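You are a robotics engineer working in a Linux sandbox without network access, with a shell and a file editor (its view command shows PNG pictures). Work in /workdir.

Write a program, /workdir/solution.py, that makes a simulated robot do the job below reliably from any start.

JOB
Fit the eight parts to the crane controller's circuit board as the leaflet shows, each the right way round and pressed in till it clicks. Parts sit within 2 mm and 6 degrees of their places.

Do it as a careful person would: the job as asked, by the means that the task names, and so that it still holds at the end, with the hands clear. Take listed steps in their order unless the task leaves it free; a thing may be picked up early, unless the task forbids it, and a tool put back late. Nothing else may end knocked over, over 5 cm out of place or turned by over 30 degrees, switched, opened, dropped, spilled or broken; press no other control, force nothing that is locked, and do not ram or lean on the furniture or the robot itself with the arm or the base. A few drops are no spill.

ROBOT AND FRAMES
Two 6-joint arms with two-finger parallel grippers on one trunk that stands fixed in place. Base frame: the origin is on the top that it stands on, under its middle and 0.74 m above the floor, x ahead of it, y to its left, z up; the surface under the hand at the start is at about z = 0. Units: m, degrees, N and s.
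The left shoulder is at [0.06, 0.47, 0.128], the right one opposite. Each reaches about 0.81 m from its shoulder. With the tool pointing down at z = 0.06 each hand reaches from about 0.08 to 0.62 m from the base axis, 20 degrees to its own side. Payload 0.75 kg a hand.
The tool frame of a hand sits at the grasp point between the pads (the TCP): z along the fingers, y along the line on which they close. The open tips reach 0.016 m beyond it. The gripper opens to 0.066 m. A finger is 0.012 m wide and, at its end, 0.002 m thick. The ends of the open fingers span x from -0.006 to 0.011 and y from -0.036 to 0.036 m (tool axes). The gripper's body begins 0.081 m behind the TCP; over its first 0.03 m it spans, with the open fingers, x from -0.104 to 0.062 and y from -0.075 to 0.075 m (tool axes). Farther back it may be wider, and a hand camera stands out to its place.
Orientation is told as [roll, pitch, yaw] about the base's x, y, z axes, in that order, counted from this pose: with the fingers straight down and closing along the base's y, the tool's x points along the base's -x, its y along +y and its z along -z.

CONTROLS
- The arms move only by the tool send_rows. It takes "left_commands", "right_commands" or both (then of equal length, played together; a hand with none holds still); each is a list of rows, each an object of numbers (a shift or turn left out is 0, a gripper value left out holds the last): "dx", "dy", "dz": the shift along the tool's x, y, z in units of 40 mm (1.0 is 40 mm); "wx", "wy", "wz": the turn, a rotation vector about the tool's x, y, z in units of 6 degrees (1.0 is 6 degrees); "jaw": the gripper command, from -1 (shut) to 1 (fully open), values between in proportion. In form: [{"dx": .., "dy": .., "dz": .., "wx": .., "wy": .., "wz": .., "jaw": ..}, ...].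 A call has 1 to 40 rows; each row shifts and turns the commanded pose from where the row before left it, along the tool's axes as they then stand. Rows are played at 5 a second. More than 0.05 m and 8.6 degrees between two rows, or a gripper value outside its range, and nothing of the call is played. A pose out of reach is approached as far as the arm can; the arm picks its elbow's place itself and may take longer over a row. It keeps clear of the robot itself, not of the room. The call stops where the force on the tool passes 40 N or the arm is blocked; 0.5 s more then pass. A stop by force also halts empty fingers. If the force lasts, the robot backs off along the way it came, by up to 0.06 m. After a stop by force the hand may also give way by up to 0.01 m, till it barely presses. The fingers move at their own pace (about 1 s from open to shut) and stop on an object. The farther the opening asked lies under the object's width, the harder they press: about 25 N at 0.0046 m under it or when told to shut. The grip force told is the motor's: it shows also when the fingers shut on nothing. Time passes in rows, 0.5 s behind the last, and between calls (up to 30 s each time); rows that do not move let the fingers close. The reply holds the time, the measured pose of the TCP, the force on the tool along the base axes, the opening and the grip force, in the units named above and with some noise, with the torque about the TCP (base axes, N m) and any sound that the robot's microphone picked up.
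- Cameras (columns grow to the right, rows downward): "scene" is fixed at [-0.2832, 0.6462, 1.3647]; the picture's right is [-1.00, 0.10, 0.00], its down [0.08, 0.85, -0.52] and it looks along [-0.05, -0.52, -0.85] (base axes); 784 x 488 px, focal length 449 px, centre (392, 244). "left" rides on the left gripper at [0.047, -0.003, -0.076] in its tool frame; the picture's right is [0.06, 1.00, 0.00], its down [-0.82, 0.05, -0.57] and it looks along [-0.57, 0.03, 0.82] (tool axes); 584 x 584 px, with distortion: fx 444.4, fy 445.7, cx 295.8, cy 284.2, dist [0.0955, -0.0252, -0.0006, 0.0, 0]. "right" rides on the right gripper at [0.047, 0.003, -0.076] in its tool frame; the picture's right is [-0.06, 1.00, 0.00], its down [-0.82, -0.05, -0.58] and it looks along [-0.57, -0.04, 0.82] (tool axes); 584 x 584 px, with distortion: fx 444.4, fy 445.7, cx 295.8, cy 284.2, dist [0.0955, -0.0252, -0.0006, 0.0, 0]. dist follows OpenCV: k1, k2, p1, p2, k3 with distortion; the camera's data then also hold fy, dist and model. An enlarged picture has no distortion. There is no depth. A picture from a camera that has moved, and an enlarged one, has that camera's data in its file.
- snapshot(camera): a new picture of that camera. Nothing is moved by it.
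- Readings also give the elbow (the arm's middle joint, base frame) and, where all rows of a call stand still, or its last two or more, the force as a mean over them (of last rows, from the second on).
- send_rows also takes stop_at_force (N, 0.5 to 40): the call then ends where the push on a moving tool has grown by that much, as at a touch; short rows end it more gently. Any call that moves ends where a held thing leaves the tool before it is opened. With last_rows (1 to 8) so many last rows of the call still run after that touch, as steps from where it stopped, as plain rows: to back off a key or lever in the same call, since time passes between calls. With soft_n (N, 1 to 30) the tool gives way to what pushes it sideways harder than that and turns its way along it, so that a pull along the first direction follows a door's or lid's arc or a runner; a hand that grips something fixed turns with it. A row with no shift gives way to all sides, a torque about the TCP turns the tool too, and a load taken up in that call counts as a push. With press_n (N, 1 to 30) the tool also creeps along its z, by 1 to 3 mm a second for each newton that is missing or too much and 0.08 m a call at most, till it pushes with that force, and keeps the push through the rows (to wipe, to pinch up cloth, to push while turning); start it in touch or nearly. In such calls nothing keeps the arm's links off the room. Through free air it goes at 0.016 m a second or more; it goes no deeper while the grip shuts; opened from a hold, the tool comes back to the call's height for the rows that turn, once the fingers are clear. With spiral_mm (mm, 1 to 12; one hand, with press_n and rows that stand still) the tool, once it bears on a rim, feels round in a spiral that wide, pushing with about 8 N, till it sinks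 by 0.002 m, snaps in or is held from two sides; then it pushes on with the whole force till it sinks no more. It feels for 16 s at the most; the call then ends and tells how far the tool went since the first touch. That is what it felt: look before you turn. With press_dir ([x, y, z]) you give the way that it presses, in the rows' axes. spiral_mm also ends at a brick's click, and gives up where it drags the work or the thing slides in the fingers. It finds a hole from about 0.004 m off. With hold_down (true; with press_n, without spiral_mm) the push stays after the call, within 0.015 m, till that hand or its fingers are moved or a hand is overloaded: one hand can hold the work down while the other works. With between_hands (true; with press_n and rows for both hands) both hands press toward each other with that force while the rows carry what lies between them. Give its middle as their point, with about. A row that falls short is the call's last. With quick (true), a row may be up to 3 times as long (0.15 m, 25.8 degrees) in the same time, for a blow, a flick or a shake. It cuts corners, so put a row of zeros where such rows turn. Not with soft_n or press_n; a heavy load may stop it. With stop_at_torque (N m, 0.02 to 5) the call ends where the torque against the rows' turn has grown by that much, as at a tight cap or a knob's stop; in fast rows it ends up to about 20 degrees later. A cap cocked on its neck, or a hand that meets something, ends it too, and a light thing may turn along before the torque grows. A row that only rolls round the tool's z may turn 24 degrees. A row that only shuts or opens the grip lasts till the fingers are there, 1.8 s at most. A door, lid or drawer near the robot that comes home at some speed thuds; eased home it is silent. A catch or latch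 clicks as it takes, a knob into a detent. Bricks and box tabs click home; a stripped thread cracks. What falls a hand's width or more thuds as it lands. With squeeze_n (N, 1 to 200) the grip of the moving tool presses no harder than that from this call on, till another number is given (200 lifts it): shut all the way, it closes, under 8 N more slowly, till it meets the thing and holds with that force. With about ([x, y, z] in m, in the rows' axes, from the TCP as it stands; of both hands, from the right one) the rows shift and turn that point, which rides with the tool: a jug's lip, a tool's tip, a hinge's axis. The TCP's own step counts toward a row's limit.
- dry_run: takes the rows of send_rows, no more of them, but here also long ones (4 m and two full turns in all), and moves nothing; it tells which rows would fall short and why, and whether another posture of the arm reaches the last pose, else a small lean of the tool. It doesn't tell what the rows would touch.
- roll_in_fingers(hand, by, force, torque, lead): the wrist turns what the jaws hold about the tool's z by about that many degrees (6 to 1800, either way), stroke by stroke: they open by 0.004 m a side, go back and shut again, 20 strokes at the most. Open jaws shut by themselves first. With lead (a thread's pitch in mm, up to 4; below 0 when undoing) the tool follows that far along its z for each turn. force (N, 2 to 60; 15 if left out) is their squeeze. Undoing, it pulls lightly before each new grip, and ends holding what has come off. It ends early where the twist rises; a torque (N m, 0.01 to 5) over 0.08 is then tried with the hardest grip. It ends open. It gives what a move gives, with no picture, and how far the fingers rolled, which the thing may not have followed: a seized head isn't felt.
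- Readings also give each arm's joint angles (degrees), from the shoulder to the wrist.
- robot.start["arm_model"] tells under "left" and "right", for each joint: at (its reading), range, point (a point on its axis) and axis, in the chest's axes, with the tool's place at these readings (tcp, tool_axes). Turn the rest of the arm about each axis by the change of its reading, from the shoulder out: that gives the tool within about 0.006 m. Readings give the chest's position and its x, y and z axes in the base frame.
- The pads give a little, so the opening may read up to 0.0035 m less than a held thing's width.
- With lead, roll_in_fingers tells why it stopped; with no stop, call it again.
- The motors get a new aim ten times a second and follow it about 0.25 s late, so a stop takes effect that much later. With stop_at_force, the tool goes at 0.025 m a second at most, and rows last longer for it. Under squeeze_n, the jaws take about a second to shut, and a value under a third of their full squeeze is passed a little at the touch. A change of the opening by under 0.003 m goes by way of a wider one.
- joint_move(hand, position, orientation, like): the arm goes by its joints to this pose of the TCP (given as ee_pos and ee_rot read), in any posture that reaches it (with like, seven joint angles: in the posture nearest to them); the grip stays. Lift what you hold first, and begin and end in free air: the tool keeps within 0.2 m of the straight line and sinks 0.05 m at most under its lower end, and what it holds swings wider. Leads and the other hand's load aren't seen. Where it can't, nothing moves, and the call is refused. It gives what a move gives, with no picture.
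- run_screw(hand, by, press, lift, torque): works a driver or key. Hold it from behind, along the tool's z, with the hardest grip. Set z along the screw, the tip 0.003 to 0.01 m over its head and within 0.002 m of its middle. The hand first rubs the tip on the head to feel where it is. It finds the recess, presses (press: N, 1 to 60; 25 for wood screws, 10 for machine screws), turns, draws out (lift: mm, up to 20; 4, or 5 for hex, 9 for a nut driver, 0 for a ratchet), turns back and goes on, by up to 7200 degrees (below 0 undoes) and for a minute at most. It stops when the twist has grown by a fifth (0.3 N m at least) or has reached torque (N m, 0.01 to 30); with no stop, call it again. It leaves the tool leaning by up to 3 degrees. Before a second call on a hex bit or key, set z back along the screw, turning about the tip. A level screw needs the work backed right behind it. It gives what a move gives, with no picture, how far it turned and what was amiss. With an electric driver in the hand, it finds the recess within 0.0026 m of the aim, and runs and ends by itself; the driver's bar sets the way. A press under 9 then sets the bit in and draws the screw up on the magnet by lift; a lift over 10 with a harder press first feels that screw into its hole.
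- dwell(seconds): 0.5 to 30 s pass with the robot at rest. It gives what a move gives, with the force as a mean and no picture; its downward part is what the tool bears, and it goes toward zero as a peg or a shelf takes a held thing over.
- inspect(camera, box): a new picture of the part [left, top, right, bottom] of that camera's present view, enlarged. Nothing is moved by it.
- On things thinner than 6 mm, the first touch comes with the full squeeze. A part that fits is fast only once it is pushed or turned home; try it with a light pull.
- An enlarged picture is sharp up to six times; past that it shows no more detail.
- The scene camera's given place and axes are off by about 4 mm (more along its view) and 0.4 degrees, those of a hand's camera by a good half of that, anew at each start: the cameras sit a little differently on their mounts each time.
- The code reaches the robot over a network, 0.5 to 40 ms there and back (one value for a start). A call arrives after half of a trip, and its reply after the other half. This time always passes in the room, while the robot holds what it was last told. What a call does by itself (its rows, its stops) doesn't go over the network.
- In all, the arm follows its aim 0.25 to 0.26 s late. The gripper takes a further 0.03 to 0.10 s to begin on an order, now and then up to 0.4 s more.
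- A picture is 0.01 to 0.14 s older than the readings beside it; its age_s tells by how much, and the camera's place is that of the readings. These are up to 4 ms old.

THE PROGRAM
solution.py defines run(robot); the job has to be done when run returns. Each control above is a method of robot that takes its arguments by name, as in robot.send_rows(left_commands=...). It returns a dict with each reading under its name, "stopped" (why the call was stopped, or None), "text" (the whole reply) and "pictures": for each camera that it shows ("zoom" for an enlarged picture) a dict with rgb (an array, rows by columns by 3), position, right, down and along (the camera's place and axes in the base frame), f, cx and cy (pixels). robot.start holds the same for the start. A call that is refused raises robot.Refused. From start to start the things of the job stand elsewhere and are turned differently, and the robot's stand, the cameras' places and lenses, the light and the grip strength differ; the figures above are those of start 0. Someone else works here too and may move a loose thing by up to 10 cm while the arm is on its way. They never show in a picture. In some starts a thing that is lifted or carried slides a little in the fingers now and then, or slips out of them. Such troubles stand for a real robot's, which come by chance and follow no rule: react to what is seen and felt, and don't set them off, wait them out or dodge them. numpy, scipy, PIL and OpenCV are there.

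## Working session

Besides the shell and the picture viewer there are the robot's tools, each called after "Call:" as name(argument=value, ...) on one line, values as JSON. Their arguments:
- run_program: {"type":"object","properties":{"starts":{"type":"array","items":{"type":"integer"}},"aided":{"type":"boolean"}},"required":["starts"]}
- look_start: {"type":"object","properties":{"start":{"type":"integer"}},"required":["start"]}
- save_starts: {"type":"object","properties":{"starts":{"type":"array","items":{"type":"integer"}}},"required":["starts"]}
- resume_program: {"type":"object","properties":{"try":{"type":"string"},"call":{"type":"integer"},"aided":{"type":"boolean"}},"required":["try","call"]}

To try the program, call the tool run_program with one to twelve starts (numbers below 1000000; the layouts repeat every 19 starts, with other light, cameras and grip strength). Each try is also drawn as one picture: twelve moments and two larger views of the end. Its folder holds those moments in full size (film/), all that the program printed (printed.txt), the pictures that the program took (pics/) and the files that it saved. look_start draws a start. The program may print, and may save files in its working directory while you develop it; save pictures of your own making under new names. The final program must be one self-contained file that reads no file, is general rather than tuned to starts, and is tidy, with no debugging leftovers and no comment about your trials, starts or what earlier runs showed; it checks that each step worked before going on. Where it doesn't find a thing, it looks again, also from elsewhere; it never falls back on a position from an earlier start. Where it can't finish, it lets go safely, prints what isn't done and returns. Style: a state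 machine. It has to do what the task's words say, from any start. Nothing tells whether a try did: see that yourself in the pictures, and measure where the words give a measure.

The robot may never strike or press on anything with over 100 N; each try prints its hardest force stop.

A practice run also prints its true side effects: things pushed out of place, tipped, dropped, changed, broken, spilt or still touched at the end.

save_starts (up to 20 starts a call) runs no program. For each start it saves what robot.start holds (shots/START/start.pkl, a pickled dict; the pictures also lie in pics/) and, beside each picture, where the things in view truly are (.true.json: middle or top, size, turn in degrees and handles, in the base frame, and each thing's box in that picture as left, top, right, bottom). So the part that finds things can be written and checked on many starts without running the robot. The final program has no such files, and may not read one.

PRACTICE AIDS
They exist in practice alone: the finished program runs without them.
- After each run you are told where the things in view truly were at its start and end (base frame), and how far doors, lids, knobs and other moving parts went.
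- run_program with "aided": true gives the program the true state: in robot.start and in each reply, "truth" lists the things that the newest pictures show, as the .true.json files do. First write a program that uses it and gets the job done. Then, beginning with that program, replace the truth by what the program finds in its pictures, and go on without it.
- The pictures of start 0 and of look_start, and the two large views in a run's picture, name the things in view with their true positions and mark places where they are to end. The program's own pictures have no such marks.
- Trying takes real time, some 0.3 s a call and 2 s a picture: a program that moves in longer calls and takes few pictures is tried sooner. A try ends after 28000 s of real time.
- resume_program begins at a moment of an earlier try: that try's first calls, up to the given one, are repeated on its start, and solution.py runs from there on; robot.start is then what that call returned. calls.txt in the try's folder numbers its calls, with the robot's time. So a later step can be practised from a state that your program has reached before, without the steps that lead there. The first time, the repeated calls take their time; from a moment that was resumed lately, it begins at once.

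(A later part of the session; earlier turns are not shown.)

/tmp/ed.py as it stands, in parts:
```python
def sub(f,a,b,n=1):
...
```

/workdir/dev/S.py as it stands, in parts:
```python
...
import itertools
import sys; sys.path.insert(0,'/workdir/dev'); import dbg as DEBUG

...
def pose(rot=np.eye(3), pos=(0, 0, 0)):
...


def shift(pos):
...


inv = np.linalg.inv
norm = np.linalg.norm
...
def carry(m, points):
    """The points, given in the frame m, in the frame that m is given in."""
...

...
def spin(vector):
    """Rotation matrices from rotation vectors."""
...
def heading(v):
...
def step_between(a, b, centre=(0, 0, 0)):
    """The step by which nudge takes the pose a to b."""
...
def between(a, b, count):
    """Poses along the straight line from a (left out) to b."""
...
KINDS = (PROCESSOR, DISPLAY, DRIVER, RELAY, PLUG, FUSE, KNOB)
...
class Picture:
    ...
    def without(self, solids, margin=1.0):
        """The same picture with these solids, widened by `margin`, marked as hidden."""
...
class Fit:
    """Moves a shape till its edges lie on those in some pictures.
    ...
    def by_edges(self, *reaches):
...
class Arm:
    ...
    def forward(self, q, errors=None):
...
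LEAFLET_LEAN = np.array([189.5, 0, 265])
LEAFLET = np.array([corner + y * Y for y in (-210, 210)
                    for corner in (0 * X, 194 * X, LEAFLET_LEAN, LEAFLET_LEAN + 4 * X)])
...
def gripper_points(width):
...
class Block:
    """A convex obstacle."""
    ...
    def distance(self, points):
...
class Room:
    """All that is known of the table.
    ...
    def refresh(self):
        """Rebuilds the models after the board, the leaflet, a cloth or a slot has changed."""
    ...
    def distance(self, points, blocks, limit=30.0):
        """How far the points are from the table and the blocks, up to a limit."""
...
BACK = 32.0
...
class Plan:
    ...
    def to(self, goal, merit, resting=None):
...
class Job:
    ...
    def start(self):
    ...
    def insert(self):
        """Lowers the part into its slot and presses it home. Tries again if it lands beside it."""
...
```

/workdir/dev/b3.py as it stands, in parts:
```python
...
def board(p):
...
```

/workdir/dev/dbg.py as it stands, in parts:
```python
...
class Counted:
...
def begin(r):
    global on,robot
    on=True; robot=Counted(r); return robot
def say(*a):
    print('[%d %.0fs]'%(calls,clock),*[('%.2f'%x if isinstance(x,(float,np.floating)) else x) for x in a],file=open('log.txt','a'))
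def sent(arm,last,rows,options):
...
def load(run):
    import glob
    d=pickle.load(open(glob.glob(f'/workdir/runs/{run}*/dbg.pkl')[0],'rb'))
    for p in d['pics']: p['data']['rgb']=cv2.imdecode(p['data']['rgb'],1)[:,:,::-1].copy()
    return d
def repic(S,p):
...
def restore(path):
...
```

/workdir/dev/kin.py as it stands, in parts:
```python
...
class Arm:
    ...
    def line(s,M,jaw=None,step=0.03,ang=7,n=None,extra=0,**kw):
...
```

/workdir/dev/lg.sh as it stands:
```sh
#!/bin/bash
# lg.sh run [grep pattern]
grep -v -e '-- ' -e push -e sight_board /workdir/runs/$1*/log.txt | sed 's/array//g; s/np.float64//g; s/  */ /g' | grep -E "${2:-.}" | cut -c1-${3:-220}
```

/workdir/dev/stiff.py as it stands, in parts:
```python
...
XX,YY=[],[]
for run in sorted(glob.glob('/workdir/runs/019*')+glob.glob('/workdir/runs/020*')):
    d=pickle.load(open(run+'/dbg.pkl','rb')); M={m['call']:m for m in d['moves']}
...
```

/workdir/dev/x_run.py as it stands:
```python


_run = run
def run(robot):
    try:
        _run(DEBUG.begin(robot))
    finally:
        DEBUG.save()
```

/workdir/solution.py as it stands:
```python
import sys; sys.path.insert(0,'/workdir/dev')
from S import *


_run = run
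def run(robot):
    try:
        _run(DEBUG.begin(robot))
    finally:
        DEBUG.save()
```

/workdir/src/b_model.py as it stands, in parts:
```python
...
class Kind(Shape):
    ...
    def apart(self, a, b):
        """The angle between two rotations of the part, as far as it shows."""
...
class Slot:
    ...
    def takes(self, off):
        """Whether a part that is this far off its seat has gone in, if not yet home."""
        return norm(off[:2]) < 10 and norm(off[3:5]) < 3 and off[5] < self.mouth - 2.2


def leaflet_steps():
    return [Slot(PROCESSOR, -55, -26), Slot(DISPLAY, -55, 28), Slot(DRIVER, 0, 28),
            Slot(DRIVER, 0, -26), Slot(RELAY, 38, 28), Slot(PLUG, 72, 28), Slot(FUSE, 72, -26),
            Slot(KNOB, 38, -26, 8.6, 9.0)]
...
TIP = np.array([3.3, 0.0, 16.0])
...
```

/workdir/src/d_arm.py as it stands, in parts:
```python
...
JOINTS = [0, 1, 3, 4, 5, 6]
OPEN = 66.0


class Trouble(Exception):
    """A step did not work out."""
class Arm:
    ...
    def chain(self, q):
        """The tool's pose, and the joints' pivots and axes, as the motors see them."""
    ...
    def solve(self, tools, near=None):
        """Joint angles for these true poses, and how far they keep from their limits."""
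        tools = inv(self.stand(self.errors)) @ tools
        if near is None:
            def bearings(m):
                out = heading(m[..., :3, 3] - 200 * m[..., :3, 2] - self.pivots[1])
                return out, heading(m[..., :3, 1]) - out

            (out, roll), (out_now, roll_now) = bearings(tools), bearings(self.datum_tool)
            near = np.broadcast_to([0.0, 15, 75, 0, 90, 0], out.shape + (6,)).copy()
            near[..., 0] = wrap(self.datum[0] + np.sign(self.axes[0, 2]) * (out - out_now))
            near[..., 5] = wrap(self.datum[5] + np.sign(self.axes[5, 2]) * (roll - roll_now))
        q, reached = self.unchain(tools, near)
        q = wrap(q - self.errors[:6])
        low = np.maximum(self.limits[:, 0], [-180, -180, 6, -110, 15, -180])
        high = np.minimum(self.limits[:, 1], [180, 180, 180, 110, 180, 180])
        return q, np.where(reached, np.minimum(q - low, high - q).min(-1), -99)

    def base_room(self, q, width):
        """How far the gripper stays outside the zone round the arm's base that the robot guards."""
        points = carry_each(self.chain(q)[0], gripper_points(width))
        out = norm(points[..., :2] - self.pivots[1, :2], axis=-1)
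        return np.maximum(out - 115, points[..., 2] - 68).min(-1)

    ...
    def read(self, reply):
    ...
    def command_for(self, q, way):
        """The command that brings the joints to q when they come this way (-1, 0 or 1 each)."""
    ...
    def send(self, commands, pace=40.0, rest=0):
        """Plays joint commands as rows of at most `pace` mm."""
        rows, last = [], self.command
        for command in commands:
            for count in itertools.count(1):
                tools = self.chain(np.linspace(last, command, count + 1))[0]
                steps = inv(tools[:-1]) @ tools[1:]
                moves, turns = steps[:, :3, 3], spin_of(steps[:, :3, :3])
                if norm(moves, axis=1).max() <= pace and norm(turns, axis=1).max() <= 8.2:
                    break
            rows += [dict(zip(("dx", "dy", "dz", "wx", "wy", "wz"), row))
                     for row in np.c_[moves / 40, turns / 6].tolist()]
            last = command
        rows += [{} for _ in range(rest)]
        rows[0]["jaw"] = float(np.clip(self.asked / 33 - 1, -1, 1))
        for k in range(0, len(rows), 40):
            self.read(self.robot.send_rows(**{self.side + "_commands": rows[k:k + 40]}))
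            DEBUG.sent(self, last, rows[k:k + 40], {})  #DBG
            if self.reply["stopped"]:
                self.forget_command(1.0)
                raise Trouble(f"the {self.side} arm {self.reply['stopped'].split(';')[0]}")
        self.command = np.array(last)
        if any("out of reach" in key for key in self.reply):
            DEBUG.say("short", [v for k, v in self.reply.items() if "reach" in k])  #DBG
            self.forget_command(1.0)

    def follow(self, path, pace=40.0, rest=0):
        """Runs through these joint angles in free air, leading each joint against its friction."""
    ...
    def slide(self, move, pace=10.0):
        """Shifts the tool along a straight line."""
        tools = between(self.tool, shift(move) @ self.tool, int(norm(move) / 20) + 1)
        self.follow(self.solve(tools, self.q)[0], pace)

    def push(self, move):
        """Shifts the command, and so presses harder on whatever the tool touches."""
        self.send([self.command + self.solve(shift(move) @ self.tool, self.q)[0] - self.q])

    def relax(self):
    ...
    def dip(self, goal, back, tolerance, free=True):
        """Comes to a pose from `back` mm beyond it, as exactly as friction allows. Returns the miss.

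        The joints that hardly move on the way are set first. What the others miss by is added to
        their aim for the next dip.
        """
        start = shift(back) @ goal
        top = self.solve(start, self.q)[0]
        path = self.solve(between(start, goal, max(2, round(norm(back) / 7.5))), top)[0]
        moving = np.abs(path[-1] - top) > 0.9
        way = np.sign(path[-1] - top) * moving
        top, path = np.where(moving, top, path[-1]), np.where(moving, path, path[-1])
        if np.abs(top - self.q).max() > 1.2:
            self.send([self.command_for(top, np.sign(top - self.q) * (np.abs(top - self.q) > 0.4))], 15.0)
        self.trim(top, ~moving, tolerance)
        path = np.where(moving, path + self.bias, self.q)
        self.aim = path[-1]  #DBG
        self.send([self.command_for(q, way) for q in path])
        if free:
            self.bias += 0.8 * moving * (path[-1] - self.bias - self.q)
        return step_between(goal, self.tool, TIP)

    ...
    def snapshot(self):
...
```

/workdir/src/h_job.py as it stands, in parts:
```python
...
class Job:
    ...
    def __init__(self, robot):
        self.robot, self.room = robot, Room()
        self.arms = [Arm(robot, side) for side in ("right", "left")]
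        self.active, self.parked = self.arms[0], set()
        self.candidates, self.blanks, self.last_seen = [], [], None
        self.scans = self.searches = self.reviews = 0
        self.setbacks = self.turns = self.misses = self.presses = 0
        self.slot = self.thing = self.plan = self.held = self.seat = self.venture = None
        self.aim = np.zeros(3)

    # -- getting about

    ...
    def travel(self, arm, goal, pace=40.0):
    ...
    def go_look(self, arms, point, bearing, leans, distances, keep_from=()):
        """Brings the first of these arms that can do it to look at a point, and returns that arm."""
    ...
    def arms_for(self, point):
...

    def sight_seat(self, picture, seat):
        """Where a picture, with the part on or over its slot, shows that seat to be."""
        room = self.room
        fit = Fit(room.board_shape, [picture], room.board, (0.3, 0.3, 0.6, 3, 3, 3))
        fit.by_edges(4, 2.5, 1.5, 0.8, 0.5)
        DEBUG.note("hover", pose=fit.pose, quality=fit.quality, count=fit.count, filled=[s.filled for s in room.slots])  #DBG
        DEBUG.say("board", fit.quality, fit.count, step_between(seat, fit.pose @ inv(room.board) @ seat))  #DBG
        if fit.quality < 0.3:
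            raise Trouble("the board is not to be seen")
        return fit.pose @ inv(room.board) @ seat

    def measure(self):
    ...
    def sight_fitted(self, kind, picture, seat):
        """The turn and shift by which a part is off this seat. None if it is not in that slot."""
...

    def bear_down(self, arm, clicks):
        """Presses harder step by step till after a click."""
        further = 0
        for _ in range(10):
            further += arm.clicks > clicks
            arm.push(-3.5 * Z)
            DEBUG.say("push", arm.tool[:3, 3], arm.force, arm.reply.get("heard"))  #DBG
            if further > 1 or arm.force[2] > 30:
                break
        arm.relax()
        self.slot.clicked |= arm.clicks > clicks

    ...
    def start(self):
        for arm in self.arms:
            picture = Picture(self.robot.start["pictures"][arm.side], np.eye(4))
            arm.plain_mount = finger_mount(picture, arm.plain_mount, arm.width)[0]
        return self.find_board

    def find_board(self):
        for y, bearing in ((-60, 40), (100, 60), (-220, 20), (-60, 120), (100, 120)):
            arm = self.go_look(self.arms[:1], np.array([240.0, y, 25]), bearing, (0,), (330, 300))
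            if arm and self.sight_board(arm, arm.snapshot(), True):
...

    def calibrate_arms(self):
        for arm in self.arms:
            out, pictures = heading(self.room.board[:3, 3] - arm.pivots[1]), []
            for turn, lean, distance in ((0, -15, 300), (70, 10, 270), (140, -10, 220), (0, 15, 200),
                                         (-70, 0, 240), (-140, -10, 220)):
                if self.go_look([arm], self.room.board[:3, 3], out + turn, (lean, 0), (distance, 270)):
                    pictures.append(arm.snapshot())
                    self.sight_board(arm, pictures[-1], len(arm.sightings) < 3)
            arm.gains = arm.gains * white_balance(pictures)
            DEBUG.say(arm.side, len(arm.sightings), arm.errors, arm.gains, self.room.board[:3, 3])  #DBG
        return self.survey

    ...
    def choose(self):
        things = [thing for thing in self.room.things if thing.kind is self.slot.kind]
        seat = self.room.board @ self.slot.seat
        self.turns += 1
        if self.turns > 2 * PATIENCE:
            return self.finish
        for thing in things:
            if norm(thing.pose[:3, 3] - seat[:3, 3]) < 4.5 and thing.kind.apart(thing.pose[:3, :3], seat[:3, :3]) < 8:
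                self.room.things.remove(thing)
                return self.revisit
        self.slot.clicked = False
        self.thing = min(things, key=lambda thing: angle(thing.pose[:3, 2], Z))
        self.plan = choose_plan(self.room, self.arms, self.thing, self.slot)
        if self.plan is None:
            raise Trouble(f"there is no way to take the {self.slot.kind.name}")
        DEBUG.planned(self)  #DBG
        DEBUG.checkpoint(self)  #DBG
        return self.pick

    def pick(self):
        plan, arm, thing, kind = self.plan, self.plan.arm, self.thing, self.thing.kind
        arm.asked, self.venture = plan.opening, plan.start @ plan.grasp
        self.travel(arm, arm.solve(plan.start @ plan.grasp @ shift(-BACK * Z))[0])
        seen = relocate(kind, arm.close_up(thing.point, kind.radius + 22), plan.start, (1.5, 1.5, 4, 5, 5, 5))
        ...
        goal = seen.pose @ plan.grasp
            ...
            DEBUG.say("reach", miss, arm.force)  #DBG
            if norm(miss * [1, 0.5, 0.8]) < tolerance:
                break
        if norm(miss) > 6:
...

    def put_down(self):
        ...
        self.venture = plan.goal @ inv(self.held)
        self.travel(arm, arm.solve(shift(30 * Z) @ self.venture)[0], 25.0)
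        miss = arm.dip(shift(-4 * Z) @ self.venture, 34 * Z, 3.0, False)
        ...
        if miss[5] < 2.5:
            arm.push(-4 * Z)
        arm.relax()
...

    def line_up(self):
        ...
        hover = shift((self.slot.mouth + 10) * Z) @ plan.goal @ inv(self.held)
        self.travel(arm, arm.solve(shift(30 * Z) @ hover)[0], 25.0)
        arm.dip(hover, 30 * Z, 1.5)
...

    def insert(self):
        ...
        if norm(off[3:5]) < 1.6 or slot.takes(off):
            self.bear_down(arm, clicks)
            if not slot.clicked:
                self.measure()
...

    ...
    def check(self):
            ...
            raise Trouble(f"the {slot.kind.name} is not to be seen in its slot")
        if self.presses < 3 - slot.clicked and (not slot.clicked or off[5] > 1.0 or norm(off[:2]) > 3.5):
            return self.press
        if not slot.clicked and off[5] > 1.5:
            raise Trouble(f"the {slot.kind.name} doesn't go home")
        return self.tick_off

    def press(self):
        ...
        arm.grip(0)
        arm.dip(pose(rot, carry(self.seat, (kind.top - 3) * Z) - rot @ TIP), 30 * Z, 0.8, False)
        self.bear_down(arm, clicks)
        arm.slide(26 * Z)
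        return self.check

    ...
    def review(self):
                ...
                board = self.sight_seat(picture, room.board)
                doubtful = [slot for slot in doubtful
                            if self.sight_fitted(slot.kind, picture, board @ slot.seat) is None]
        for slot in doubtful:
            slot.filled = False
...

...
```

View /tmp/o.png

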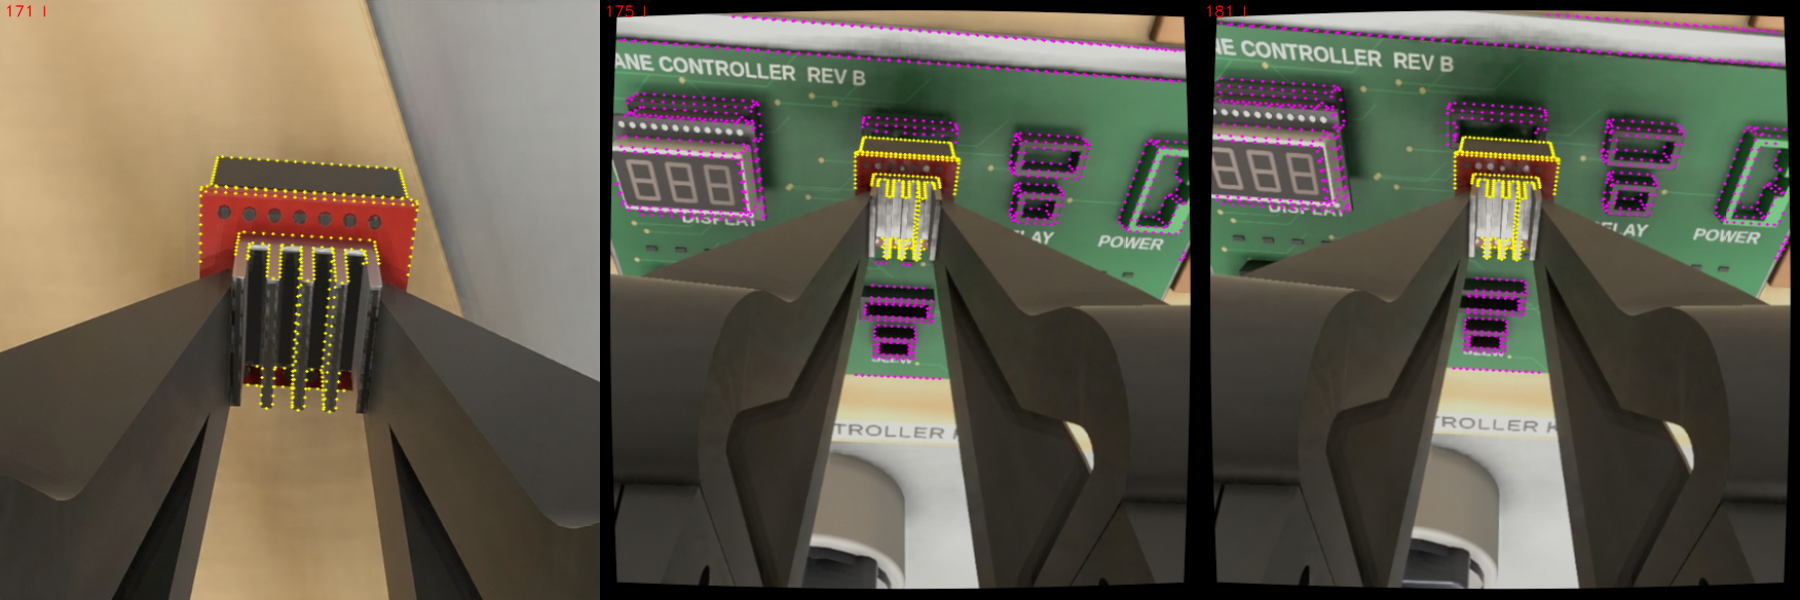

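```bash
cd /workdir && cat > dev/bf.py <<'E'
import sys; sys.path.insert(0,'/workdir/dev')
import dbg,S,time
from S import *
K={k.name:k for k in KINDS}
for run in sys.argv[1:]:
    d=dbg.load(run); board=[n for n in d['notes'] if n['tag']=='examine'][-1]['board']
    for n in d['notes']:
        if n['tag']!='hover': continue
        p=d['pics'][n['pic']]; pic=dbg.repic(S,p)
        parts=[m for m in d['notes'] if m['pic']==n['pic'] and m['tag']=='part']
        if len(parts)!=1: continue
        pic=pic.without([carry(parts[0]['pose'],K[parts[0]['kind']].hull)])
        room=Room()
        for s,f in zip(room.slots,n['filled']): s.filled=f
        room.refresh(); out=[]; t0=time.time()
        for mv in [(0,0,0),(2.5,0,0),(-2.5,0,0),(0,2.5,0),(0,-2.5,0),(0,0,2.5),(0,0,-2.5)]:
            f=Fit(room.board_shape,[pic],board,(0.3,0.3,0.6,3,3,3)); f.pose=shift(mv)@board
            f.by_edges(4,2.5,1.5,.8,.5); out.append((f.quality,carry(f.pose@inv(board),parts[0]['pose'][:3,3])-parts[0]['pose'][:3,3]))
        b=max(out,key=lambda t:t[0])
        if norm(b[1]-out[0][1])>.25 or b[0]<.38: print(run,n['call'],'%.2f'%out[0][0],out[0][1],'best %.2f'%b[0],b[1],[round(float(o[0]),2) for o in out],'%.1fs'%(time.time()-t0))
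E
(timeout 500 python dev/bf.py 020_start10 020_start13 019_start2 019_start8 > /tmp/a.txt & timeout 500 python dev/bf.py 020_start12 020_start5 020_start15 019_start4 019_start9 > /tmp/b.txt; wait); cat /tmp/a.txt /tmp/b.txt
```

```text
020_start10 175 0.38 [-1.16 -0.44  0.2 ] best 0.38 [-1.16 -0.44  0.2 ] [0.38, 0.21, 0.37, 0.26, 0.37, 0.37, 0.25] 1.4s
020_start10 181 0.25 [-0.03  0.11  1.4 ] best 0.36 [-0.8  -0.29  0.31] [0.25, 0.21, 0.36, 0.25, 0.26, 0.36, 0.25] 1.7s
020_start13 350 0.37 [ 0.06 -0.02  0.3 ] best 0.37 [ 0.06 -0.02  0.29] [0.37, 0.37, 0.37, 0.37, 0.37, 0.37, 0.36] 1.8s
020_start12 407 0.37 [0.13 0.19 0.29] best 0.37 [0.12 0.19 0.3 ] [0.37, 0.37, 0.37, 0.37, 0.37, 0.37, 0.36] 1.4s
```

```bash
cd /workdir && python - <<'E'
exec(open('/tmp/ed.py').read())
sub('d_arm.py','''OPEN = 66.0
''','''OPEN = 66.0
STRAIGHT_ELBOW = 11.0
STIFFNESS = np.array([5.0, 4.9, 4.3, 0.8, 0.9, 0.5])  # N m a degree
''')
sub('d_arm.py','''[-180, -180, 6, -110, 15, -180])''','''[-180, -180, STRAIGHT_ELBOW + 13, -110, 15, -180])''')
sub('d_arm.py','''    def base_room(self, q, width):''','''    def reach(self, tools, near=None):
        """Joint angles for poses that the arm is about to go to."""
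        q, margin = self.solve(tools, near)
        if margin.min() < -5:
            raise Trouble(f"the {self.side} arm doesn't reach so far")
        return q

    def base_room(self, q, width):''')
sub('d_arm.py','''        rows, last = [], self.command
        for command in commands:
''','''        rows, last = [], self.command
        for command in commands:
            if command[2] < STRAIGHT_ELBOW + 2:
                raise Trouble(f"the {self.side} arm doesn't reach so far")
''')
sub('d_arm.py','''        """Shifts the tool along a straight line."""
        tools = between(self.tool, shift(move) @ self.tool, int(norm(move) / 20) + 1)
        self.follow(self.solve(tools, self.q)[0], pace)

    def push(self, move):
        """Shifts the command, and so presses harder on whatever the tool touches."""
        self.send([self.command + self.solve(shift(move) @ self.tool, self.q)[0] - self.q])
''','''        """Shifts the tool along a straight line, as far as the arm reaches."""
        tools = between(self.tool, shift(move) @ self.tool, int(norm(move) / 20) + 1)
        path, margins = self.solve(tools, self.q)
        if margins[0] > -5:
            self.follow(path[np.minimum.accumulate(margins) > -5], pace)

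    def push(self, over, force):
        """Presses straight down with about this force (N), keeping the tool plumb over a pose."""
        q = self.reach(shift((self.tool - over)[2, 3] * Z) @ over, self.q)
        tool, pivots, axes = self.chain(q)
        levers = -np.cross(axes, carry(tool, TIP) - pivots)[:, 2] / 1000
        self.send([self.command_for(q, np.sign(levers) * (np.abs(levers) > 0.1)) + force * levers / STIFFNESS])
''')
sub('d_arm.py','''        top = self.solve(start, self.q)[0]
        path = self.solve(between(start, goal, max(2, round(norm(back) / 7.5))), top)[0]
''','''        top = self.reach(start, self.q)
        path = self.reach(between(start, goal, max(2, round(norm(back) / 7.5))), top)
''')
sub('d_arm.py','''            self.bias += 0.8 * moving * (path[-1] - self.bias - self.q)
''','''            self.bias = np.clip(self.bias + 0.8 * moving * (path[-1] - self.bias - self.q), -1.5, 1.5)
''')
sub('b_model.py','''        return norm(off[:2]) < 10 and norm(off[3:5]) < 3 and off[5] < self.mouth - 2.2
''','''        return norm(off[:2]) < 10 and norm(off[3:5]) < 3 and off[5] < self.mouth - 2.2

    def seats(self, off):
        """Whether a part that is this far off its seat is home. Its top shows best if it leans."""
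        return norm((off[3:] + spin(off[:3]) @ (self.kind.top * Z))[:2]) < 1.4 and off[5] < 1.9
''')
sub('h_job.py','''    def sight_seat(self, picture, seat):
        """Where a picture, with the part on or over its slot, shows that seat to be."""
        room = self.room
        fit = Fit(room.board_shape, [picture], room.board, (0.3, 0.3, 0.6, 3, 3, 3))
        fit.by_edges(4, 2.5, 1.5, 0.8, 0.5)
''','''    def sight_seat(self, picture, seat):
        """Where a picture of the board shows this seat to be."""
        room, fits = self.room, []
        for move in np.vstack([np.zeros(3), np.eye(3), -np.eye(3)]):
            fit = Fit(room.board_shape, [picture], room.board, (0.3, 0.3, 0.6, 3, 3, 3))
            fit.pose = shift(2.5 * move) @ room.board
            fits.append(fit.by_edges(4, 2.5, 1.5, 0.8, 0.5))
            if fit.quality > 0.4:
                break
        fit = max(fits, key=lambda tried: tried.quality)
''')
sub('h_job.py','''        if fit.quality < 0.3:
            raise Trouble("the board is not to be seen")
''','''        self.board_lost = fit.quality < 0.26
        if self.board_lost:
            raise Trouble("the board is not to be seen")
''')
sub('h_job.py','''        self.aim = np.zeros(3)

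''','''        self.aim, self.board_lost = np.zeros(3), False

''')
sub('h_job.py','''    def bear_down(self, arm, clicks):
        """Presses harder step by step till after a click."""
        further = 0
        for _ in range(10):
            further += arm.clicks > clicks
            arm.push(-3.5 * Z)
            DEBUG.say("push", arm.tool[:3, 3], arm.force, arm.reply.get("heard"))  #DBG
            if further > 1 or arm.force[2] > 30:
                break
''','''    def bear_down(self, arm, over, clicks):
        """Presses harder step by step till after a click."""
        further = 0
        for force in range(7, 36, 4):
            further += arm.clicks > clicks
            arm.push(over, force)
            DEBUG.say("push", force, step_between(over, arm.tool, TIP), arm.force, arm.reply.get("heard"))  #DBG
            if further and force > 20 or arm.force[2] > 30:
                break
''')
sub('h_job.py','''            self.bear_down(arm, clicks)
            if not slot.clicked:''','''            self.bear_down(arm, self.seat @ inv(self.held), clicks)
            if not slot.clicked:''')
sub('h_job.py','''        arm.dip(pose(rot, carry(self.seat, (kind.top - 3) * Z) - rot @ TIP), 30 * Z, 0.8, False)
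        self.bear_down(arm, clicks)
''','''        goal = pose(rot, carry(self.seat, (kind.top - 3) * Z) - rot @ TIP)
        if norm(arm.dip(goal, 30 * Z, 0.5, False)[3:5]) < 2.5:
            self.bear_down(arm, goal, clicks)
''')
sub('h_job.py','''            arm.push(-4 * Z)''','''            arm.push(arm.tool, 7)''')
sub('h_job.py','''        if self.presses < 3 - slot.clicked and (not slot.clicked or off[5] > 1.0 or norm(off[:2]) > 3.5):
            return self.press
        if not slot.clicked and off[5] > 1.5:
            raise Trouble(f"the {slot.kind.name} doesn't go home")
        return self.tick_off
''','''        if slot.seats(off) and (slot.clicked or self.presses > 1):
            return self.tick_off
        if self.presses > 3:
            raise Trouble(f"the {slot.kind.name} doesn't go home")
        return self.press
''')
sub('h_job.py','''                doubtful = [slot for slot in doubtful
                            if self.sight_fitted(slot.kind, picture, board @ slot.seat) is None]
''','''                offs = [self.sight_fitted(slot.kind, picture, board @ slot.seat) for slot in doubtful]
                doubtful = [slot for slot, off in zip(doubtful, offs) if off is None or not slot.seats(off)]
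''')
sub('h_job.py','''< 4.5 and thing.kind.apart(thing.pose[:3, :3], seat[:3, :3]) < 8:''','''< 4.5 and thing.kind.apart(thing.pose[:3, :3], seat[:3, :3]) < 15:''')
sub('h_job.py','''        self.travel(arm, arm.solve(plan.start @ plan.grasp @ shift(-BACK * Z))[0])''','''        self.travel(arm, arm.reach(plan.start @ plan.grasp @ shift(-BACK * Z)))''')
sub('h_job.py','''        self.travel(arm, arm.solve(shift(30 * Z) @ self.venture)[0], 25.0)''','''        self.travel(arm, arm.reach(shift(30 * Z) @ self.venture), 25.0)''')
sub('h_job.py','''        self.travel(arm, arm.solve(shift(30 * Z) @ hover)[0], 25.0)''','''        self.travel(arm, arm.reach(shift(30 * Z) @ hover), 25.0)''')
sub('h_job.py','''            if norm(miss * [1, 0.5, 0.8]) < tolerance:
''','''            if norm(miss * [1, 0.5, 0.8]) < tolerance or norm(miss) > 12:
''')
sub('h_job.py','''    def calibrate_arms(self):''','''    def regain_board(self):
        """Looks if the board is still in its place. If not, all is found anew."""
        room, self.board_lost = self.room, False
        middle = room.board[:3, 3]
        arm = self.go_look(self.arms_for(middle), middle, None, (0, -10), (270, 300))
        if arm:
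            fit = Fit(room.board_shape, [arm.snapshot()], room.board).by_edges(6, 4, 2, 1)
            if fit.quality > 0.32 and norm(step_between(room.board, fit.pose)[2:5]) < 3.5:
                return self.take_stock
        room.board, room.things, self.candidates, self.last_seen, self.scans = None, [], [], None, 0
        for arm in self.arms:
            arm.sightings = []
        return self.find_board

    def calibrate_arms(self):''')
sub('h_job.py','''            return self.find_board
        return self.take_stock if self.scans else self.survey
''','''            return self.find_board
        if self.board_lost:
            return self.regain_board
        return self.take_stock if self.scans else self.survey
''')
E
timeout 560 dev/tt.sh | cut -c1-250; python dev/build.py dev dev/x_run.py
```

```text
0 mot179:l108(22>48~0)l0(48>53~5)L rel90:r0(37>53~1)R spe179:r90(22>53~15)l0(37>48~4)R 6s
1 pro179:[17s]l0(29>65~84)L car0:l0(0>0~0)R spe89:r0(14>42~32)R 21s
2 dis179:l123(0>53~2)r0(41>53~28)R mot0:l0(0>0~0)R mot0:l0(0>0~0)R 7s
3 dis5:l0(2>5~1)L mot0:l0(0>0~0)R mot109:r108(10>11~0)r0(41>53~13)R 5s
4 pro0:l0(0>0~0)L dis0:r0(20>17~1)L 3s
5 dis0:l0(0>0~0)L 2s
6 mot0:l0(0>0~0)R rel90:r90(14>11~2)r0(60>29~0)R 5s
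7 dis179:l123(0>53~2)l0(48>42~32)L mot109:l108(33>29~3)r0(33>53~20)R mot109:l108(10>11~0)l0(48>53~5)R rel0:r0(30>29~0)R ter0:r0(7>5~1)R 9s
8 dis179:l123(0>53~2)l0(56>42~25)L mot0:l0(10>11~1)L rel90:l90(6>5~1)l0(60>29~0)L 6s
9 dis101:r0(56>36~8)L car89:r0(29>53~5)R 2s
10 dis179:l123(15>42~0)l0(33>53~35)L 3s
11 spe179:r90(30>53~9)r0(30>53~5)R 4s
12 mot0:l0(0>0~0)R mot179:l108(37>29~3)l0(48>53~5)R rel0:r0(19>17~1)R 6s
13 mot0:l0(0>0~0)R 3s
14 pro89:l0(29>53~5)L dis135:l100(1>36~1)l0(47>42~10)L mot109:l0(34>53~20)L 5s
15 pro0:l0(7>5~1)L mot109:l0(41>53~13)R car0:r0(30>29~0)R 4s
16 mot109:l108(3>0~3)l0(48>53~5)L 3s
17 pro40:l0(2>35~1)L mot0:[9s]l0(7>5~1)R mot179:l108(22>48~0)l0(33>53~20)L 13s
18 pro40:r0(2>36~1)R mot109:l108(3>0~3)l0(48>42~17)L car0:l0(0>0~0)R 7s
```

```bash
cd /workdir && ls runs/020_start13/job*; ls dev; cp runs/020_start13/job340.pkl /tmp/job340.pkl; (echo "DEBUG.resume_from='/tmp/job340.pkl'"; cat dev/x_run.py) > /tmp/x_res.py; python dev/build.py dev /tmp/x_res.py; sed -n '339,342p' runs/020_start13/calls.txt | cut -c1-150
```

```text
runs/020_start13/job108.pkl
runs/020_start13/job138.pkl
runs/020_start13/job170.pkl
runs/020_start13/job198.pkl
runs/020_start13/job226.pkl
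runs/020_start13/job251.pkl
runs/020_start13/job287.pkl
runs/020_start13/job340.pkl
S.py
__pycache__
an1.py
an2.py
b1.py
b2.py
b3.py
b4.py
ba.py
ba2.py
bf.py
build.py
cam.py
chk.py
d2.py
data.py
dbg.py
dipstat.py
eng.py
f1.py
f2.py
fake.py
fit.py
k1.py
k2.py
kin.py
l1.py
layouts.pkl
lg.sh
m1.py
mk_layouts.py
mv.py
p1.py
p2.py
p3.py
parts.py
r1.py
r2.py
r3.py
r4.py
rr.sh
s1.py
s2.py
s3.py
s4.py
selfc.py
show.py
showlog.py
ss.sh
stiff.py
t1.py
t2.py
t3.py
t4.py
t5.py
tile.py
tt.sh
x_data.py
x_dip.py
x_dry.py
x_dry2.py
x_ins.py
x_run.py
339 541.6 s send_rows
340 541.6 s snapshot
341 544.3 s send_rows
342 544.3 s inspect
```

Call:
resume_program(try="020_start13", call=340, aided=true)

```text
start 13: the program crashed; ended at 542 s after 0 calls; force stops 0; side effects: none; picture: runs/021_start13/film.png
truly, at the start (base frame, m): display module middle [0.459, 0.148, 0.01], turned 10.0 degrees; motor driver middle [0.264, 0.258, 0.012], turned 119.0 degrees; motor driver middle [0.327, 0.164, 0.026], turned 142.0 degrees; relay middle [0.192, -0.303, 0.014], turned 40.0 degrees; terminal plug middle [0.291, -0.166, 0.025], turned -16.0 degrees; cartridge fuse middle [0.386, -0.022, 0.025], turned 124.0 degrees; controller circuit board middle [0.288, -0.035, 0.028], turned -90.0 degrees; circuit kit board middle [0.3, -0.035, 0.009], turned -90.0 degrees; teal club t-shirt middle [0.401, 0.381, 0.038], its own corners (two of the hem, then the upper outer ends) [[0.319, 0.394, 0.002], [0.411, 0.408, 0.002], [0.42, 0.281, 0.001], [0.345, 0.457, 0.002]], the middle of its top edge [0.491, 0.322, 0.001], 16% lying open; circuit leaflet middle [0.571, 0.019, 0.133], turned -90.0 degrees
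truly, at the end (base frame, m): processor module middle [0.262, 0.02, 0.033], turned -90.0 degrees; display module middle [0.316, 0.021, 0.035], turned -90.0 degrees; motor driver middle [0.263, -0.034, 0.037], turned -90.0 degrees; motor driver middle [0.317, -0.034, 0.037], turned -90.0 degrees; relay middle [0.317, -0.072, 0.039], turned -90.0 degrees; terminal plug middle [0.317, -0.106, 0.036], turned -91.0 degrees; cartridge fuse middle [0.263, -0.105, 0.038], turned -90.0 degrees; speed knob middle [0.153, -0.187, 0.008], turned -7.0 degrees; controller circuit board middle [0.289, -0.034, 0.028], turned -90.0 degrees; circuit kit board middle [0.3, -0.035, 0.009], turned -90.0 degrees; teal club t-shirt middle [0.401, 0.381, 0.038], its own corners (two of the hem, then the upper outer ends) [[0.319, 0.394, 0.002], [0.411, 0.408, 0.002], [0.42, 0.281, 0.001], [0.345, 0.457, 0.002]], the middle of its top edge [0.491, 0.322, 0.001], 16% lying open; circuit leaflet middle [0.574, 0.018, 0.133], turned -91.0 degrees; teal club t-shirt middle [0.404, -0.506, 0.035], its own corners (two of the hem, then the upper outer ends) [[0.431, -0.55, 0.001], [0.393, -0.51, 0.001], [0.429, -0.396, 0.001], [0.438, -0.477, 0.001]], the middle of its top edge [0.423, -0.483, 0.066], 16% lying open
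Traceback (most recent call last):
  File "solution.py", line 9, in run
    _run(DEBUG.begin(robot))
    ~~~~^^^^^^^^^^^^^^^^^^^^
  File "/workdir/dev/S.py", line 2197, in run
    job = Job(robot)
  File "/workdir/dev/S.py", line 1711, in __init__
    self.arms = [Arm(robot, side) for side in ("right", "left")]
                 ~~~^^^^^^^^^^^^^
  File "/workdir/dev/S.py", line 675, in __init__
    data = robot.start["pictures"][side]
           ~~~~~~~~~~~~~~~~~~~~~~~^^^^^^
KeyError: 'left'
```

```bash
cd /workdir && python - <<'E'
s=open('dev/dbg.py').read()
s=s.replace("""    on=True; robot=Counted(r); return robot""","""    on=True; robot=Counted(r)
    if resume_from: robot.start=pickle.load(open('/workdir/shots/0/start.pkl','rb'))
    return robot""")
open('dev/dbg.py','w').write(s)
import glob,pickle,numpy as np
for run in sorted(glob.glob('runs/019*')+glob.glob('runs/020*')):
    d=pickle.load(open(run+'/dbg.pkl','rb')); last=None; out=[]
    for p in d['pics']:
        for t in p['truth'] or []:
            if 'leaflet' in t['name']:
                v=(round(t['centre'][0]*1000),round(t['centre'][1]*1000),round(t['centre'][2]*1000),t['yaw'])
                if v!=last: out.append((p['call'],v)); last=v
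    print(run[5:],out)
E
```

```text
019_start15 [(3, (460, -67, 133, -92.0))]
019_start2 [(3, (524, -37, 133, -89.0))]
019_start4 [(3, (474, -35, 133, -90.0))]
019_start7 [(3, (478, -111, 133, -90.0))]
019_start8 [(3, (481, -56, 133, -90.0))]
019_start9 [(5, (568, -59, 133, -93.0))]
020_start10 [(3, (470, -35, 133, -90.0))]
020_start11 [(3, (471, -46, 133, -91.0))]
020_start12 [(3, (463, -66, 133, -91.0)), (234, (465, -66, 133, -92.0))]
020_start13 [(5, (571, 19, 133, -90.0)), (149, (574, 18, 133, -91.0))]
020_start15 [(3, (460, -67, 133, -92.0))]
020_start5 [(3, (476, -73, 133, -92.0))]
```

Call:
resume_program(try="020_start13", call=340, aided=true)

```text
start 13: the program ran to its end; ended at 587 s after 32 calls; force stops 0; side effects: none; picture: runs/022_start13/film.png
truly, at the start (base frame, m): display module middle [0.459, 0.148, 0.01], turned 10.0 degrees; motor driver middle [0.264, 0.258, 0.012], turned 119.0 degrees; motor driver middle [0.327, 0.164, 0.026], turned 142.0 degrees; relay middle [0.192, -0.303, 0.014], turned 40.0 degrees; terminal plug middle [0.291, -0.166, 0.025], turned -16.0 degrees; cartridge fuse middle [0.386, -0.022, 0.025], turned 124.0 degrees; controller circuit board middle [0.288, -0.035, 0.028], turned -90.0 degrees; circuit kit board middle [0.3, -0.035, 0.009], turned -90.0 degrees; teal club t-shirt middle [0.401, 0.381, 0.038], its own corners (two of the hem, then the upper outer ends) [[0.319, 0.394, 0.002], [0.411, 0.408, 0.002], [0.42, 0.281, 0.001], [0.345, 0.457, 0.002]], the middle of its top edge [0.491, 0.322, 0.001], 16% lying open; circuit leaflet middle [0.571, 0.019, 0.133], turned -90.0 degrees
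truly, at the end (base frame, m): processor module middle [0.262, 0.02, 0.033], turned -90.0 degrees; display module middle [0.316, 0.02, 0.035], turned -90.0 degrees; motor driver middle [0.262, -0.035, 0.037], turned -90.0 degrees; motor driver middle [0.316, -0.034, 0.037], turned -90.0 degrees; relay middle [0.317, -0.072, 0.039], turned -90.0 degrees; terminal plug middle [0.317, -0.106, 0.036], turned -91.0 degrees; cartridge fuse middle [0.263, -0.105, 0.038], turned -90.0 degrees; speed knob middle [0.263, -0.073, 0.04], turned 2.0 degrees; teal club t-shirt middle [0.401, 0.381, 0.038], its own corners (two of the hem, then the upper outer ends) [[0.319, 0.394, 0.002], [0.411, 0.408, 0.002], [0.42, 0.281, 0.001], [0.345, 0.457, 0.002]], the middle of its top edge [0.491, 0.322, 0.001], 16% lying open; teal club t-shirt middle [0.404, -0.506, 0.035], its own corners (two of the hem, then the upper outer ends) [[0.431, -0.55, 0.001], [0.393, -0.51, 0.001], [0.429, -0.396, 0.001], [0.438, -0.477, 0.001]], the middle of its top edge [0.423, -0.483, 0.066], 16% lying open; folded club t-shirt middle [0.09, -0.713, 0.031], turned -89.0 degrees; folded club t-shirt middle [0.099, -0.708, 0.01], turned -91.0 degrees; controller circuit board middle [0.288, -0.035, 0.028], turned -90.0 degrees; circuit kit board middle [0.3, -0.035, 0.009], turned -90.0 degrees
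All eight parts are fitted.
```

```bash
cd /workdir && sed 's/array//g; s/  */ /g' runs/022_start13/log.txt | cut -c1-190; python - <<'E'
import pickle,sys,numpy as np
sys.path.insert(0,'dev')
for run in ('020_start12','020_start13'):
    d=pickle.load(open('runs/%s/dbg.pkl'%run,'rb'))
    print(run,[(p['call'],[ (round(t['centre'][0]*1000),t['yaw']) for t in p['truth'] if 'leaflet' in t['name']][0]) for p in d['pics'] if any('leaflet' in t['name'] for t in p['truth']) and 55<p['call']<260])
E
dev/lg.sh 020_start12 plan; dev/lg.sh 020_start13 plan | head -3
```

```text
[340 542s] -- pick
[342 544s] relocated 0.70 214.06 [ 0.23 0.99 -1.12 -0.29 -0.4 1.28]
[345 547s] reach [-0.48 -0.5 1.1 ] [0.1 1.1 2.5]
[346 548s] gripped 19.10 20
[348 550s] held 0.68 156.98 [-0.19 0.96 0.2 0.28 0.2 0.07]
[348 550s] -- line_up
[351 554s] held 0.69 142.16 [ 0.68 -1.57 0.25 -0.56 -0.25 0.43]
[351 554s] board 0.39 676 [ 0.16 -0.03 0.1 0.09 0.01 0.08]
[351 554s] -- insert
[357 564s] dipped [ 0.06 -0.1 -0.11 -0.2 -0.11 4.02] [0.7 2.1 3.2] None
[358 564s] push 7 [-0.03 0. -0.1 -0.17 -0.04 -0.28] [1.8 4.3 5.5] snap
[359 565s] push 11 [-0.03 0. -0.1 -0.17 0.06 -0.38] [ 0.8 0.1 16.2] None
[360 566s] push 15 [-0.03 0. -0.1 -0.07 -0.04 -0.58] [ 1.4 2.8 20.6] None
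[361 566s] push 19 [-0.03 0.01 -0.1 0.03 -0.04 -0.78] [-1.9 -3.3 20.5] None
[362 567s] push 23 [-0.03 -0.09 -0.09 0.15 0.07 -1.57] [ 0.5 2.3 23.2] None
[363 568s] -- let_go
[365 570s] -- check
[367 572s] board 0.42 704 [-0.01 -0.25 0.16 0. -0.39 -0.19]
[367 572s] checked speed 0.61 [-0.03 1.79 0.15 0.04 -0.01 -0.07] True ('speed ', ([263., -73., 40.]), 2.0, 0)
[367 572s] -- tick_off
[367 572s] -- take_stock
[367 572s] -- review
[369 578s] board 0.47 1652 [ 0.05 -0.03 0.2 0.19 0.3 -0.14]
[369 578s] checked proce 0.73 [ 0.08 0.97 -0.02 -0.21 -0.31 0.16] None ('proces', ([262., 20., 33.]), -90.0, 0)
[369 578s] checked displ 0.69 [-0.26 0.14 -0.29 0.2 -0.19 -0.72] None ('displa', ([316., 20., 35.]), -90.0, 0)
[369 578s] checked motor 0.67 [-0.1 0.47 -0.25 -0.44 0. 0.66] None ('motor ', ([316., -34., 37.]), -90.0, 0)
[369 578s] checked motor 0.81 [-0.07 0.11 0.09 -0.1 0.01 1.05] None ('motor ', ([262., -35., 37.]), -90.0, 0)
[369 578s] checked relay 0.75 [ 0.3 -0.32 0.21 -0.17 0.52 0.18] None ('relay', ([317., -72., 39.]), -90.0, 0)
[369 578s] checked termi 0.31 [ 0.31 -0.26 -0.51 0.11 0.23 -0.38] None ('termin', ([ 317., -106., 36.]), -91.0, 0)
[369 578s] checked cartr 0.53 [-7.7 -0.89 -0.19 0.37 -0.85 -2.27] None ('cartri', ([ 263., -105., 38.]), -90.0, 11)
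[369 578s] checked speed 0.66 [-1.6 -0.33 0.6 -0.01 -0.1 0.27] None ('speed ', ([263., -73., 40.]), 2.0, 0)
[371 582s] board 0.46 2026 [ 0.04 -0.02 0.25 0.34 0.23 -0.21]
[371 582s] checked cartr 0.32 [-1.66 -0.63 0.04 -0.15 0.33 0.12] None ('cartri', ([ 263., -105., 38.]), -90.0, 11)
[371 582s] -- finish
[372 587s] memory 170 cpu 6.80
020_start12 [(57, (463, -91.0)), (59, (463, -91.0)), (61, (463, -91.0)), (63, (463, -91.0)), (65, (463, -91.0)), (67, (463, -91.0)), (70, (463, -91.0)), (72, (463, -91.0)), (74, (463, -91.0)), (76, (463, -91.0)), (78, (463, -91.0)), (80, (463, -91.0)), (82, (463, -91.0)), (85, (463, -91.0)), (90, (463, -91.0)), (96, (463, -91.0)), (112, (463, -91.0)), (115, (463, -91.0)), (122, (463, -91.0)), (125, (463, -91.0)), (140, (463, -91.0)), (142, (463, -91.0)), (148, (463, -91.0)), (155, (463, -91.0)), (157, (463, -91.0)), (160, (463, -91.0)), (183, (463, -91.0)), (186, (463, -91.0)), (202, (463, -91.0)), (213, (463, -91.0)), (223, (463, -91.0)), (226, (463, -91.0)), (234, (465, -92.0)), (241, (465, -92.0)), (243, (465, -92.0)), (245, (465, -92.0)), (251, (465, -92.0)), (258, (465, -92.0))]
020_start13 [(59, (571, -90.0)), (61, (571, -90.0)), (63, (571, -90.0)), (65, (571, -90.0)), (70, (571, -90.0)), (72, (571, -90.0)), (74, (571, -90.0)), (76, (571, -90.0)), (80, (571, -90.0)), (82, (571, -90.0)), (84, (571, -90.0)), (86, (571, -90.0)), (90, (571, -90.0)), (92, (571, -90.0)), (97, (571, -90.0)), (99, (571, -90.0)), (123, (571, -90.0)), (138, (571, -90.0)), (140, (571, -90.0)), (149, (574, -91.0)), (152, (574, -91.0)), (170, (574, -91.0)), (172, (574, -91.0)), (176, (574, -91.0)), (181, (574, -91.0)), (198, (574, -91.0)), (200, (574, -91.0)), (205, (574, -91.0)), (210, (574, -91.0)), (226, (574, -91.0)), (237, (574, -91.0)), (251, (574, -91.0)),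 (253, (574, -91.0))]
[82 204s] plan processor module right fits width 26 41 slant 0 0 
[112 249s] plan display module left fits width 31 46 slant 0 0 
[140 292s] plan motor driver left down at [184. 90. 14.] rest 0 width 14 29 slant 0 0 roll 0
[157 314s] plan motor driver right fits width 14 29 slant 0 0 
[223 400s] plan motor driver left down at [179. 80. 30.] rest 108 width 22 37 slant 37 30 roll 3
[243 434s] plan motor driver left down at [189. 92. 17.] rest 0 width 22 37 slant 49 42 roll 17
[260 467s] plan motor driver right fits width 14 29 slant 0 0 
[290 516s] plan relay right down at [ 183. -284. 14.] rest 0 width 17 25 slant 7 6 roll 1
[312 555s] plan relay right fits width 17 32 slant 0 0 
[340 593s] plan terminal plug right fits width 16 31 slant 0 0 
[365 624s] plan cartridge fuse right fits width 12 27 slant 0 0 
[393 661s] plan speed knob right fits width 20 35 slant 0 0 
[108 251s] plan processor module left fits width 26 41 slant 0 0 
[138 294s] plan display module left fits width 31 46 slant 0 0 
[170 332s] plan motor driver left fits width 22 37 slant 0 0 
```

```bash
cd /workdir && cat > dev/lf.py <<'E'
import sys; sys.path.insert(0,'/workdir/dev')
import dbg,S,pickle,glob
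from S import *
run,a,b=sys.argv[1],int(sys.argv[2]),int(sys.argv[3])
jp=max((int(f.split('job')[-1][:-4]),f) for f in glob.glob(f'/workdir/runs/{run}/job*.pkl') if int(f.split('job')[-1][:-4])<=a)[1]
job=dbg.restore(jp); d=pickle.load(open(f'/workdir/runs/{run}/dbg.pkl','rb'))
t=[t for p in d['pics'] for t in p['truth'] if 'leaflet' in t['name']][0]; print({k:v for k,v in t.items() if k!='box'})
L=job.room.leaflet; print('est centre',carry(L,LEAFLET_LEAN/2+2*X),heading(L[:3,0]))
blk=Block(carry(L,LEAFLET)); arms={x.side:x for x in job.arms}
for m in d['moves']:
    if a<=m['call']<=b:
        arm=arms[m['side']]; T=arm.forward(m['q']); w=m['r'][m['side']+'_gripper_width']*1000
        P=gripper_points(w); dist=blk.distance(carry(T,P)); k=dist.argmin()
        print(m['call'],m['side'][0],m['n'],T[:3,3].round(),'z',T[:3,2].round(2),'x',T[:3,0].round(2),'dist %.1f'%dist[k],P[k].round(),m['r'][m['side']+'_ft_force'])
E
python dev/lf.py 020_start12 224 234; python dev/lf.py 020_start13 139 149; timeout 100 python dev/show.py 020_start13 139 149 600
```

```text
{'name': 'circuit leaflet', 'centre': [0.463, -0.066, 0.133], 'size': [0.42, 0.193, 0.265], 'yaw': -91.0, 'tilt': 0, 'foot_top_z': [0.0, 0.265]}
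est centre [463.76 -66.43 132.5 ] -1.3774467706351188
224 r 13 [ 200. -400.  252.] z [ 0.01  0.   -1.  ] x [-1.   -0.   -0.01] dist 241.8 [-112.  -25.  -97.] [2.6, 3.6, 3.2]
225 l 14 [344.  94.  50.] z [ 0.37  0.47 -0.8 ] x [-0.49 -0.63 -0.6 ] dist 26.0 [ -2. -20.  16.] [-3.9, 9.3, 1.0]
227 l 4 [342.  96.  45.] z [ 0.37  0.48 -0.8 ] x [-0.5  -0.62 -0.61] dist 24.0 [ -2. -20.  16.] [5.6, -10.1, -3.1]
228 l 4 [342.  96.  48.] z [ 0.37  0.48 -0.8 ] x [-0.5  -0.62 -0.6 ] dist 25.6 [ -2. -20.  16.] [3.0, -6.8, -3.1]
229 l 4 [354. 111.  27.] z [ 0.37  0.47 -0.8 ] x [-0.49 -0.63 -0.6 ] dist 4.9 [ -2. -20.  16.] [3.8, -8.6, 0.5]
230 l 3 [343. 100.  46.] z [ 0.36  0.48 -0.79] x [-0.5  -0.62 -0.61] dist 24.7 [ -2. -20.  16.] [-2.1, 4.5, -3.1]
231 l 4 [355. 112.  27.] z [ 0.37  0.47 -0.8 ] x [-0.5  -0.63 -0.6 ] dist 3.7 [ -2. -20.  16.] [1.7, -7.2, 3.8]
232 l 1 [355. 113.  24.] z [ 0.37  0.47 -0.8 ] x [-0.49 -0.63 -0.6 ] dist 6.6 [ -2. -12.  16.] [3.1, -7.4, 0.6]
233 l 5 [355. 114.  56.] z [ 0.37  0.48 -0.8 ] x [-0.5  -0.62 -0.6 ] dist 25.8 [ -2. -12.  16.] [-0.6, 0.9, -5.6]
{'name': 'circuit leaflet', 'centre': [0.571, 0.019, 0.133], 'size': [0.42, 0.193, 0.265], 'yaw': -90.0, 'tilt': 0, 'foot_top_z': [0.0, 0.265]}
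est centre [574.72  14.57 132.5 ] -0.8266217051225472
139 l 8 [461. 150.  65.] z [ 0.01 -0.01 -1.  ] x [ 0.17 -0.99  0.01] dist 23.5 [  8. -25.  16.] [-5.0, 4.0, 1.2]
141 l 4 [459. 148.  66.] z [ 0.   -0.01 -1.  ] x [ 0.16 -0.99  0.01] dist 25.3 [  8. -25.  16.] [-1.8, 1.6, 1.2]
142 l 4 [459. 148.  35.] z [ 0.   -0.01 -1.  ] x [ 0.16 -0.99  0.01] dist 7.2 [  8. -25.  16.] [1.4, -1.3, 3.6]
143 l 4 [458. 148.  59.] z [-0.01  0.   -1.  ] x [ 0.17 -0.99 -0.01] dist 21.9 [  8. -25.  16.] [0.3, -0.1, -5.0]
144 l 4 [459. 148.  59.] z [-0.  0. -1.] x [ 0.17 -0.99 -0.  ] dist 21.5 [  8. -25.  16.] [8.9, -7.2, -0.1]
145 l 4 [460. 149.  59.] z [-0.  0. -1.] x [ 0.17 -0.99 -0.01] dist 20.8 [  8. -25.  16.] [5.4, -4.2, -0.8]
146 l 4 [459. 149.  32.] z [-0.  0. -1.] x [ 0.17 -0.99 -0.  ] dist 5.3 [  8. -24.  16.] [-0.7, 0.4, 6.0]
147 l 1 [458. 149.  29.] z [-0.  0. -1.] x [ 0.17 -0.99 -0.  ] dist 10.5 [ 30. -75. -70.] [-3.6, 2.6, 3.9]
148 l 6 [457. 149.  59.] z [-0.01  0.01 -1.  ] x [ 0.17 -0.99 -0.01] dist 28.0 [ 30. -75. -70.] [0.1, -0.3, -4.7]
```

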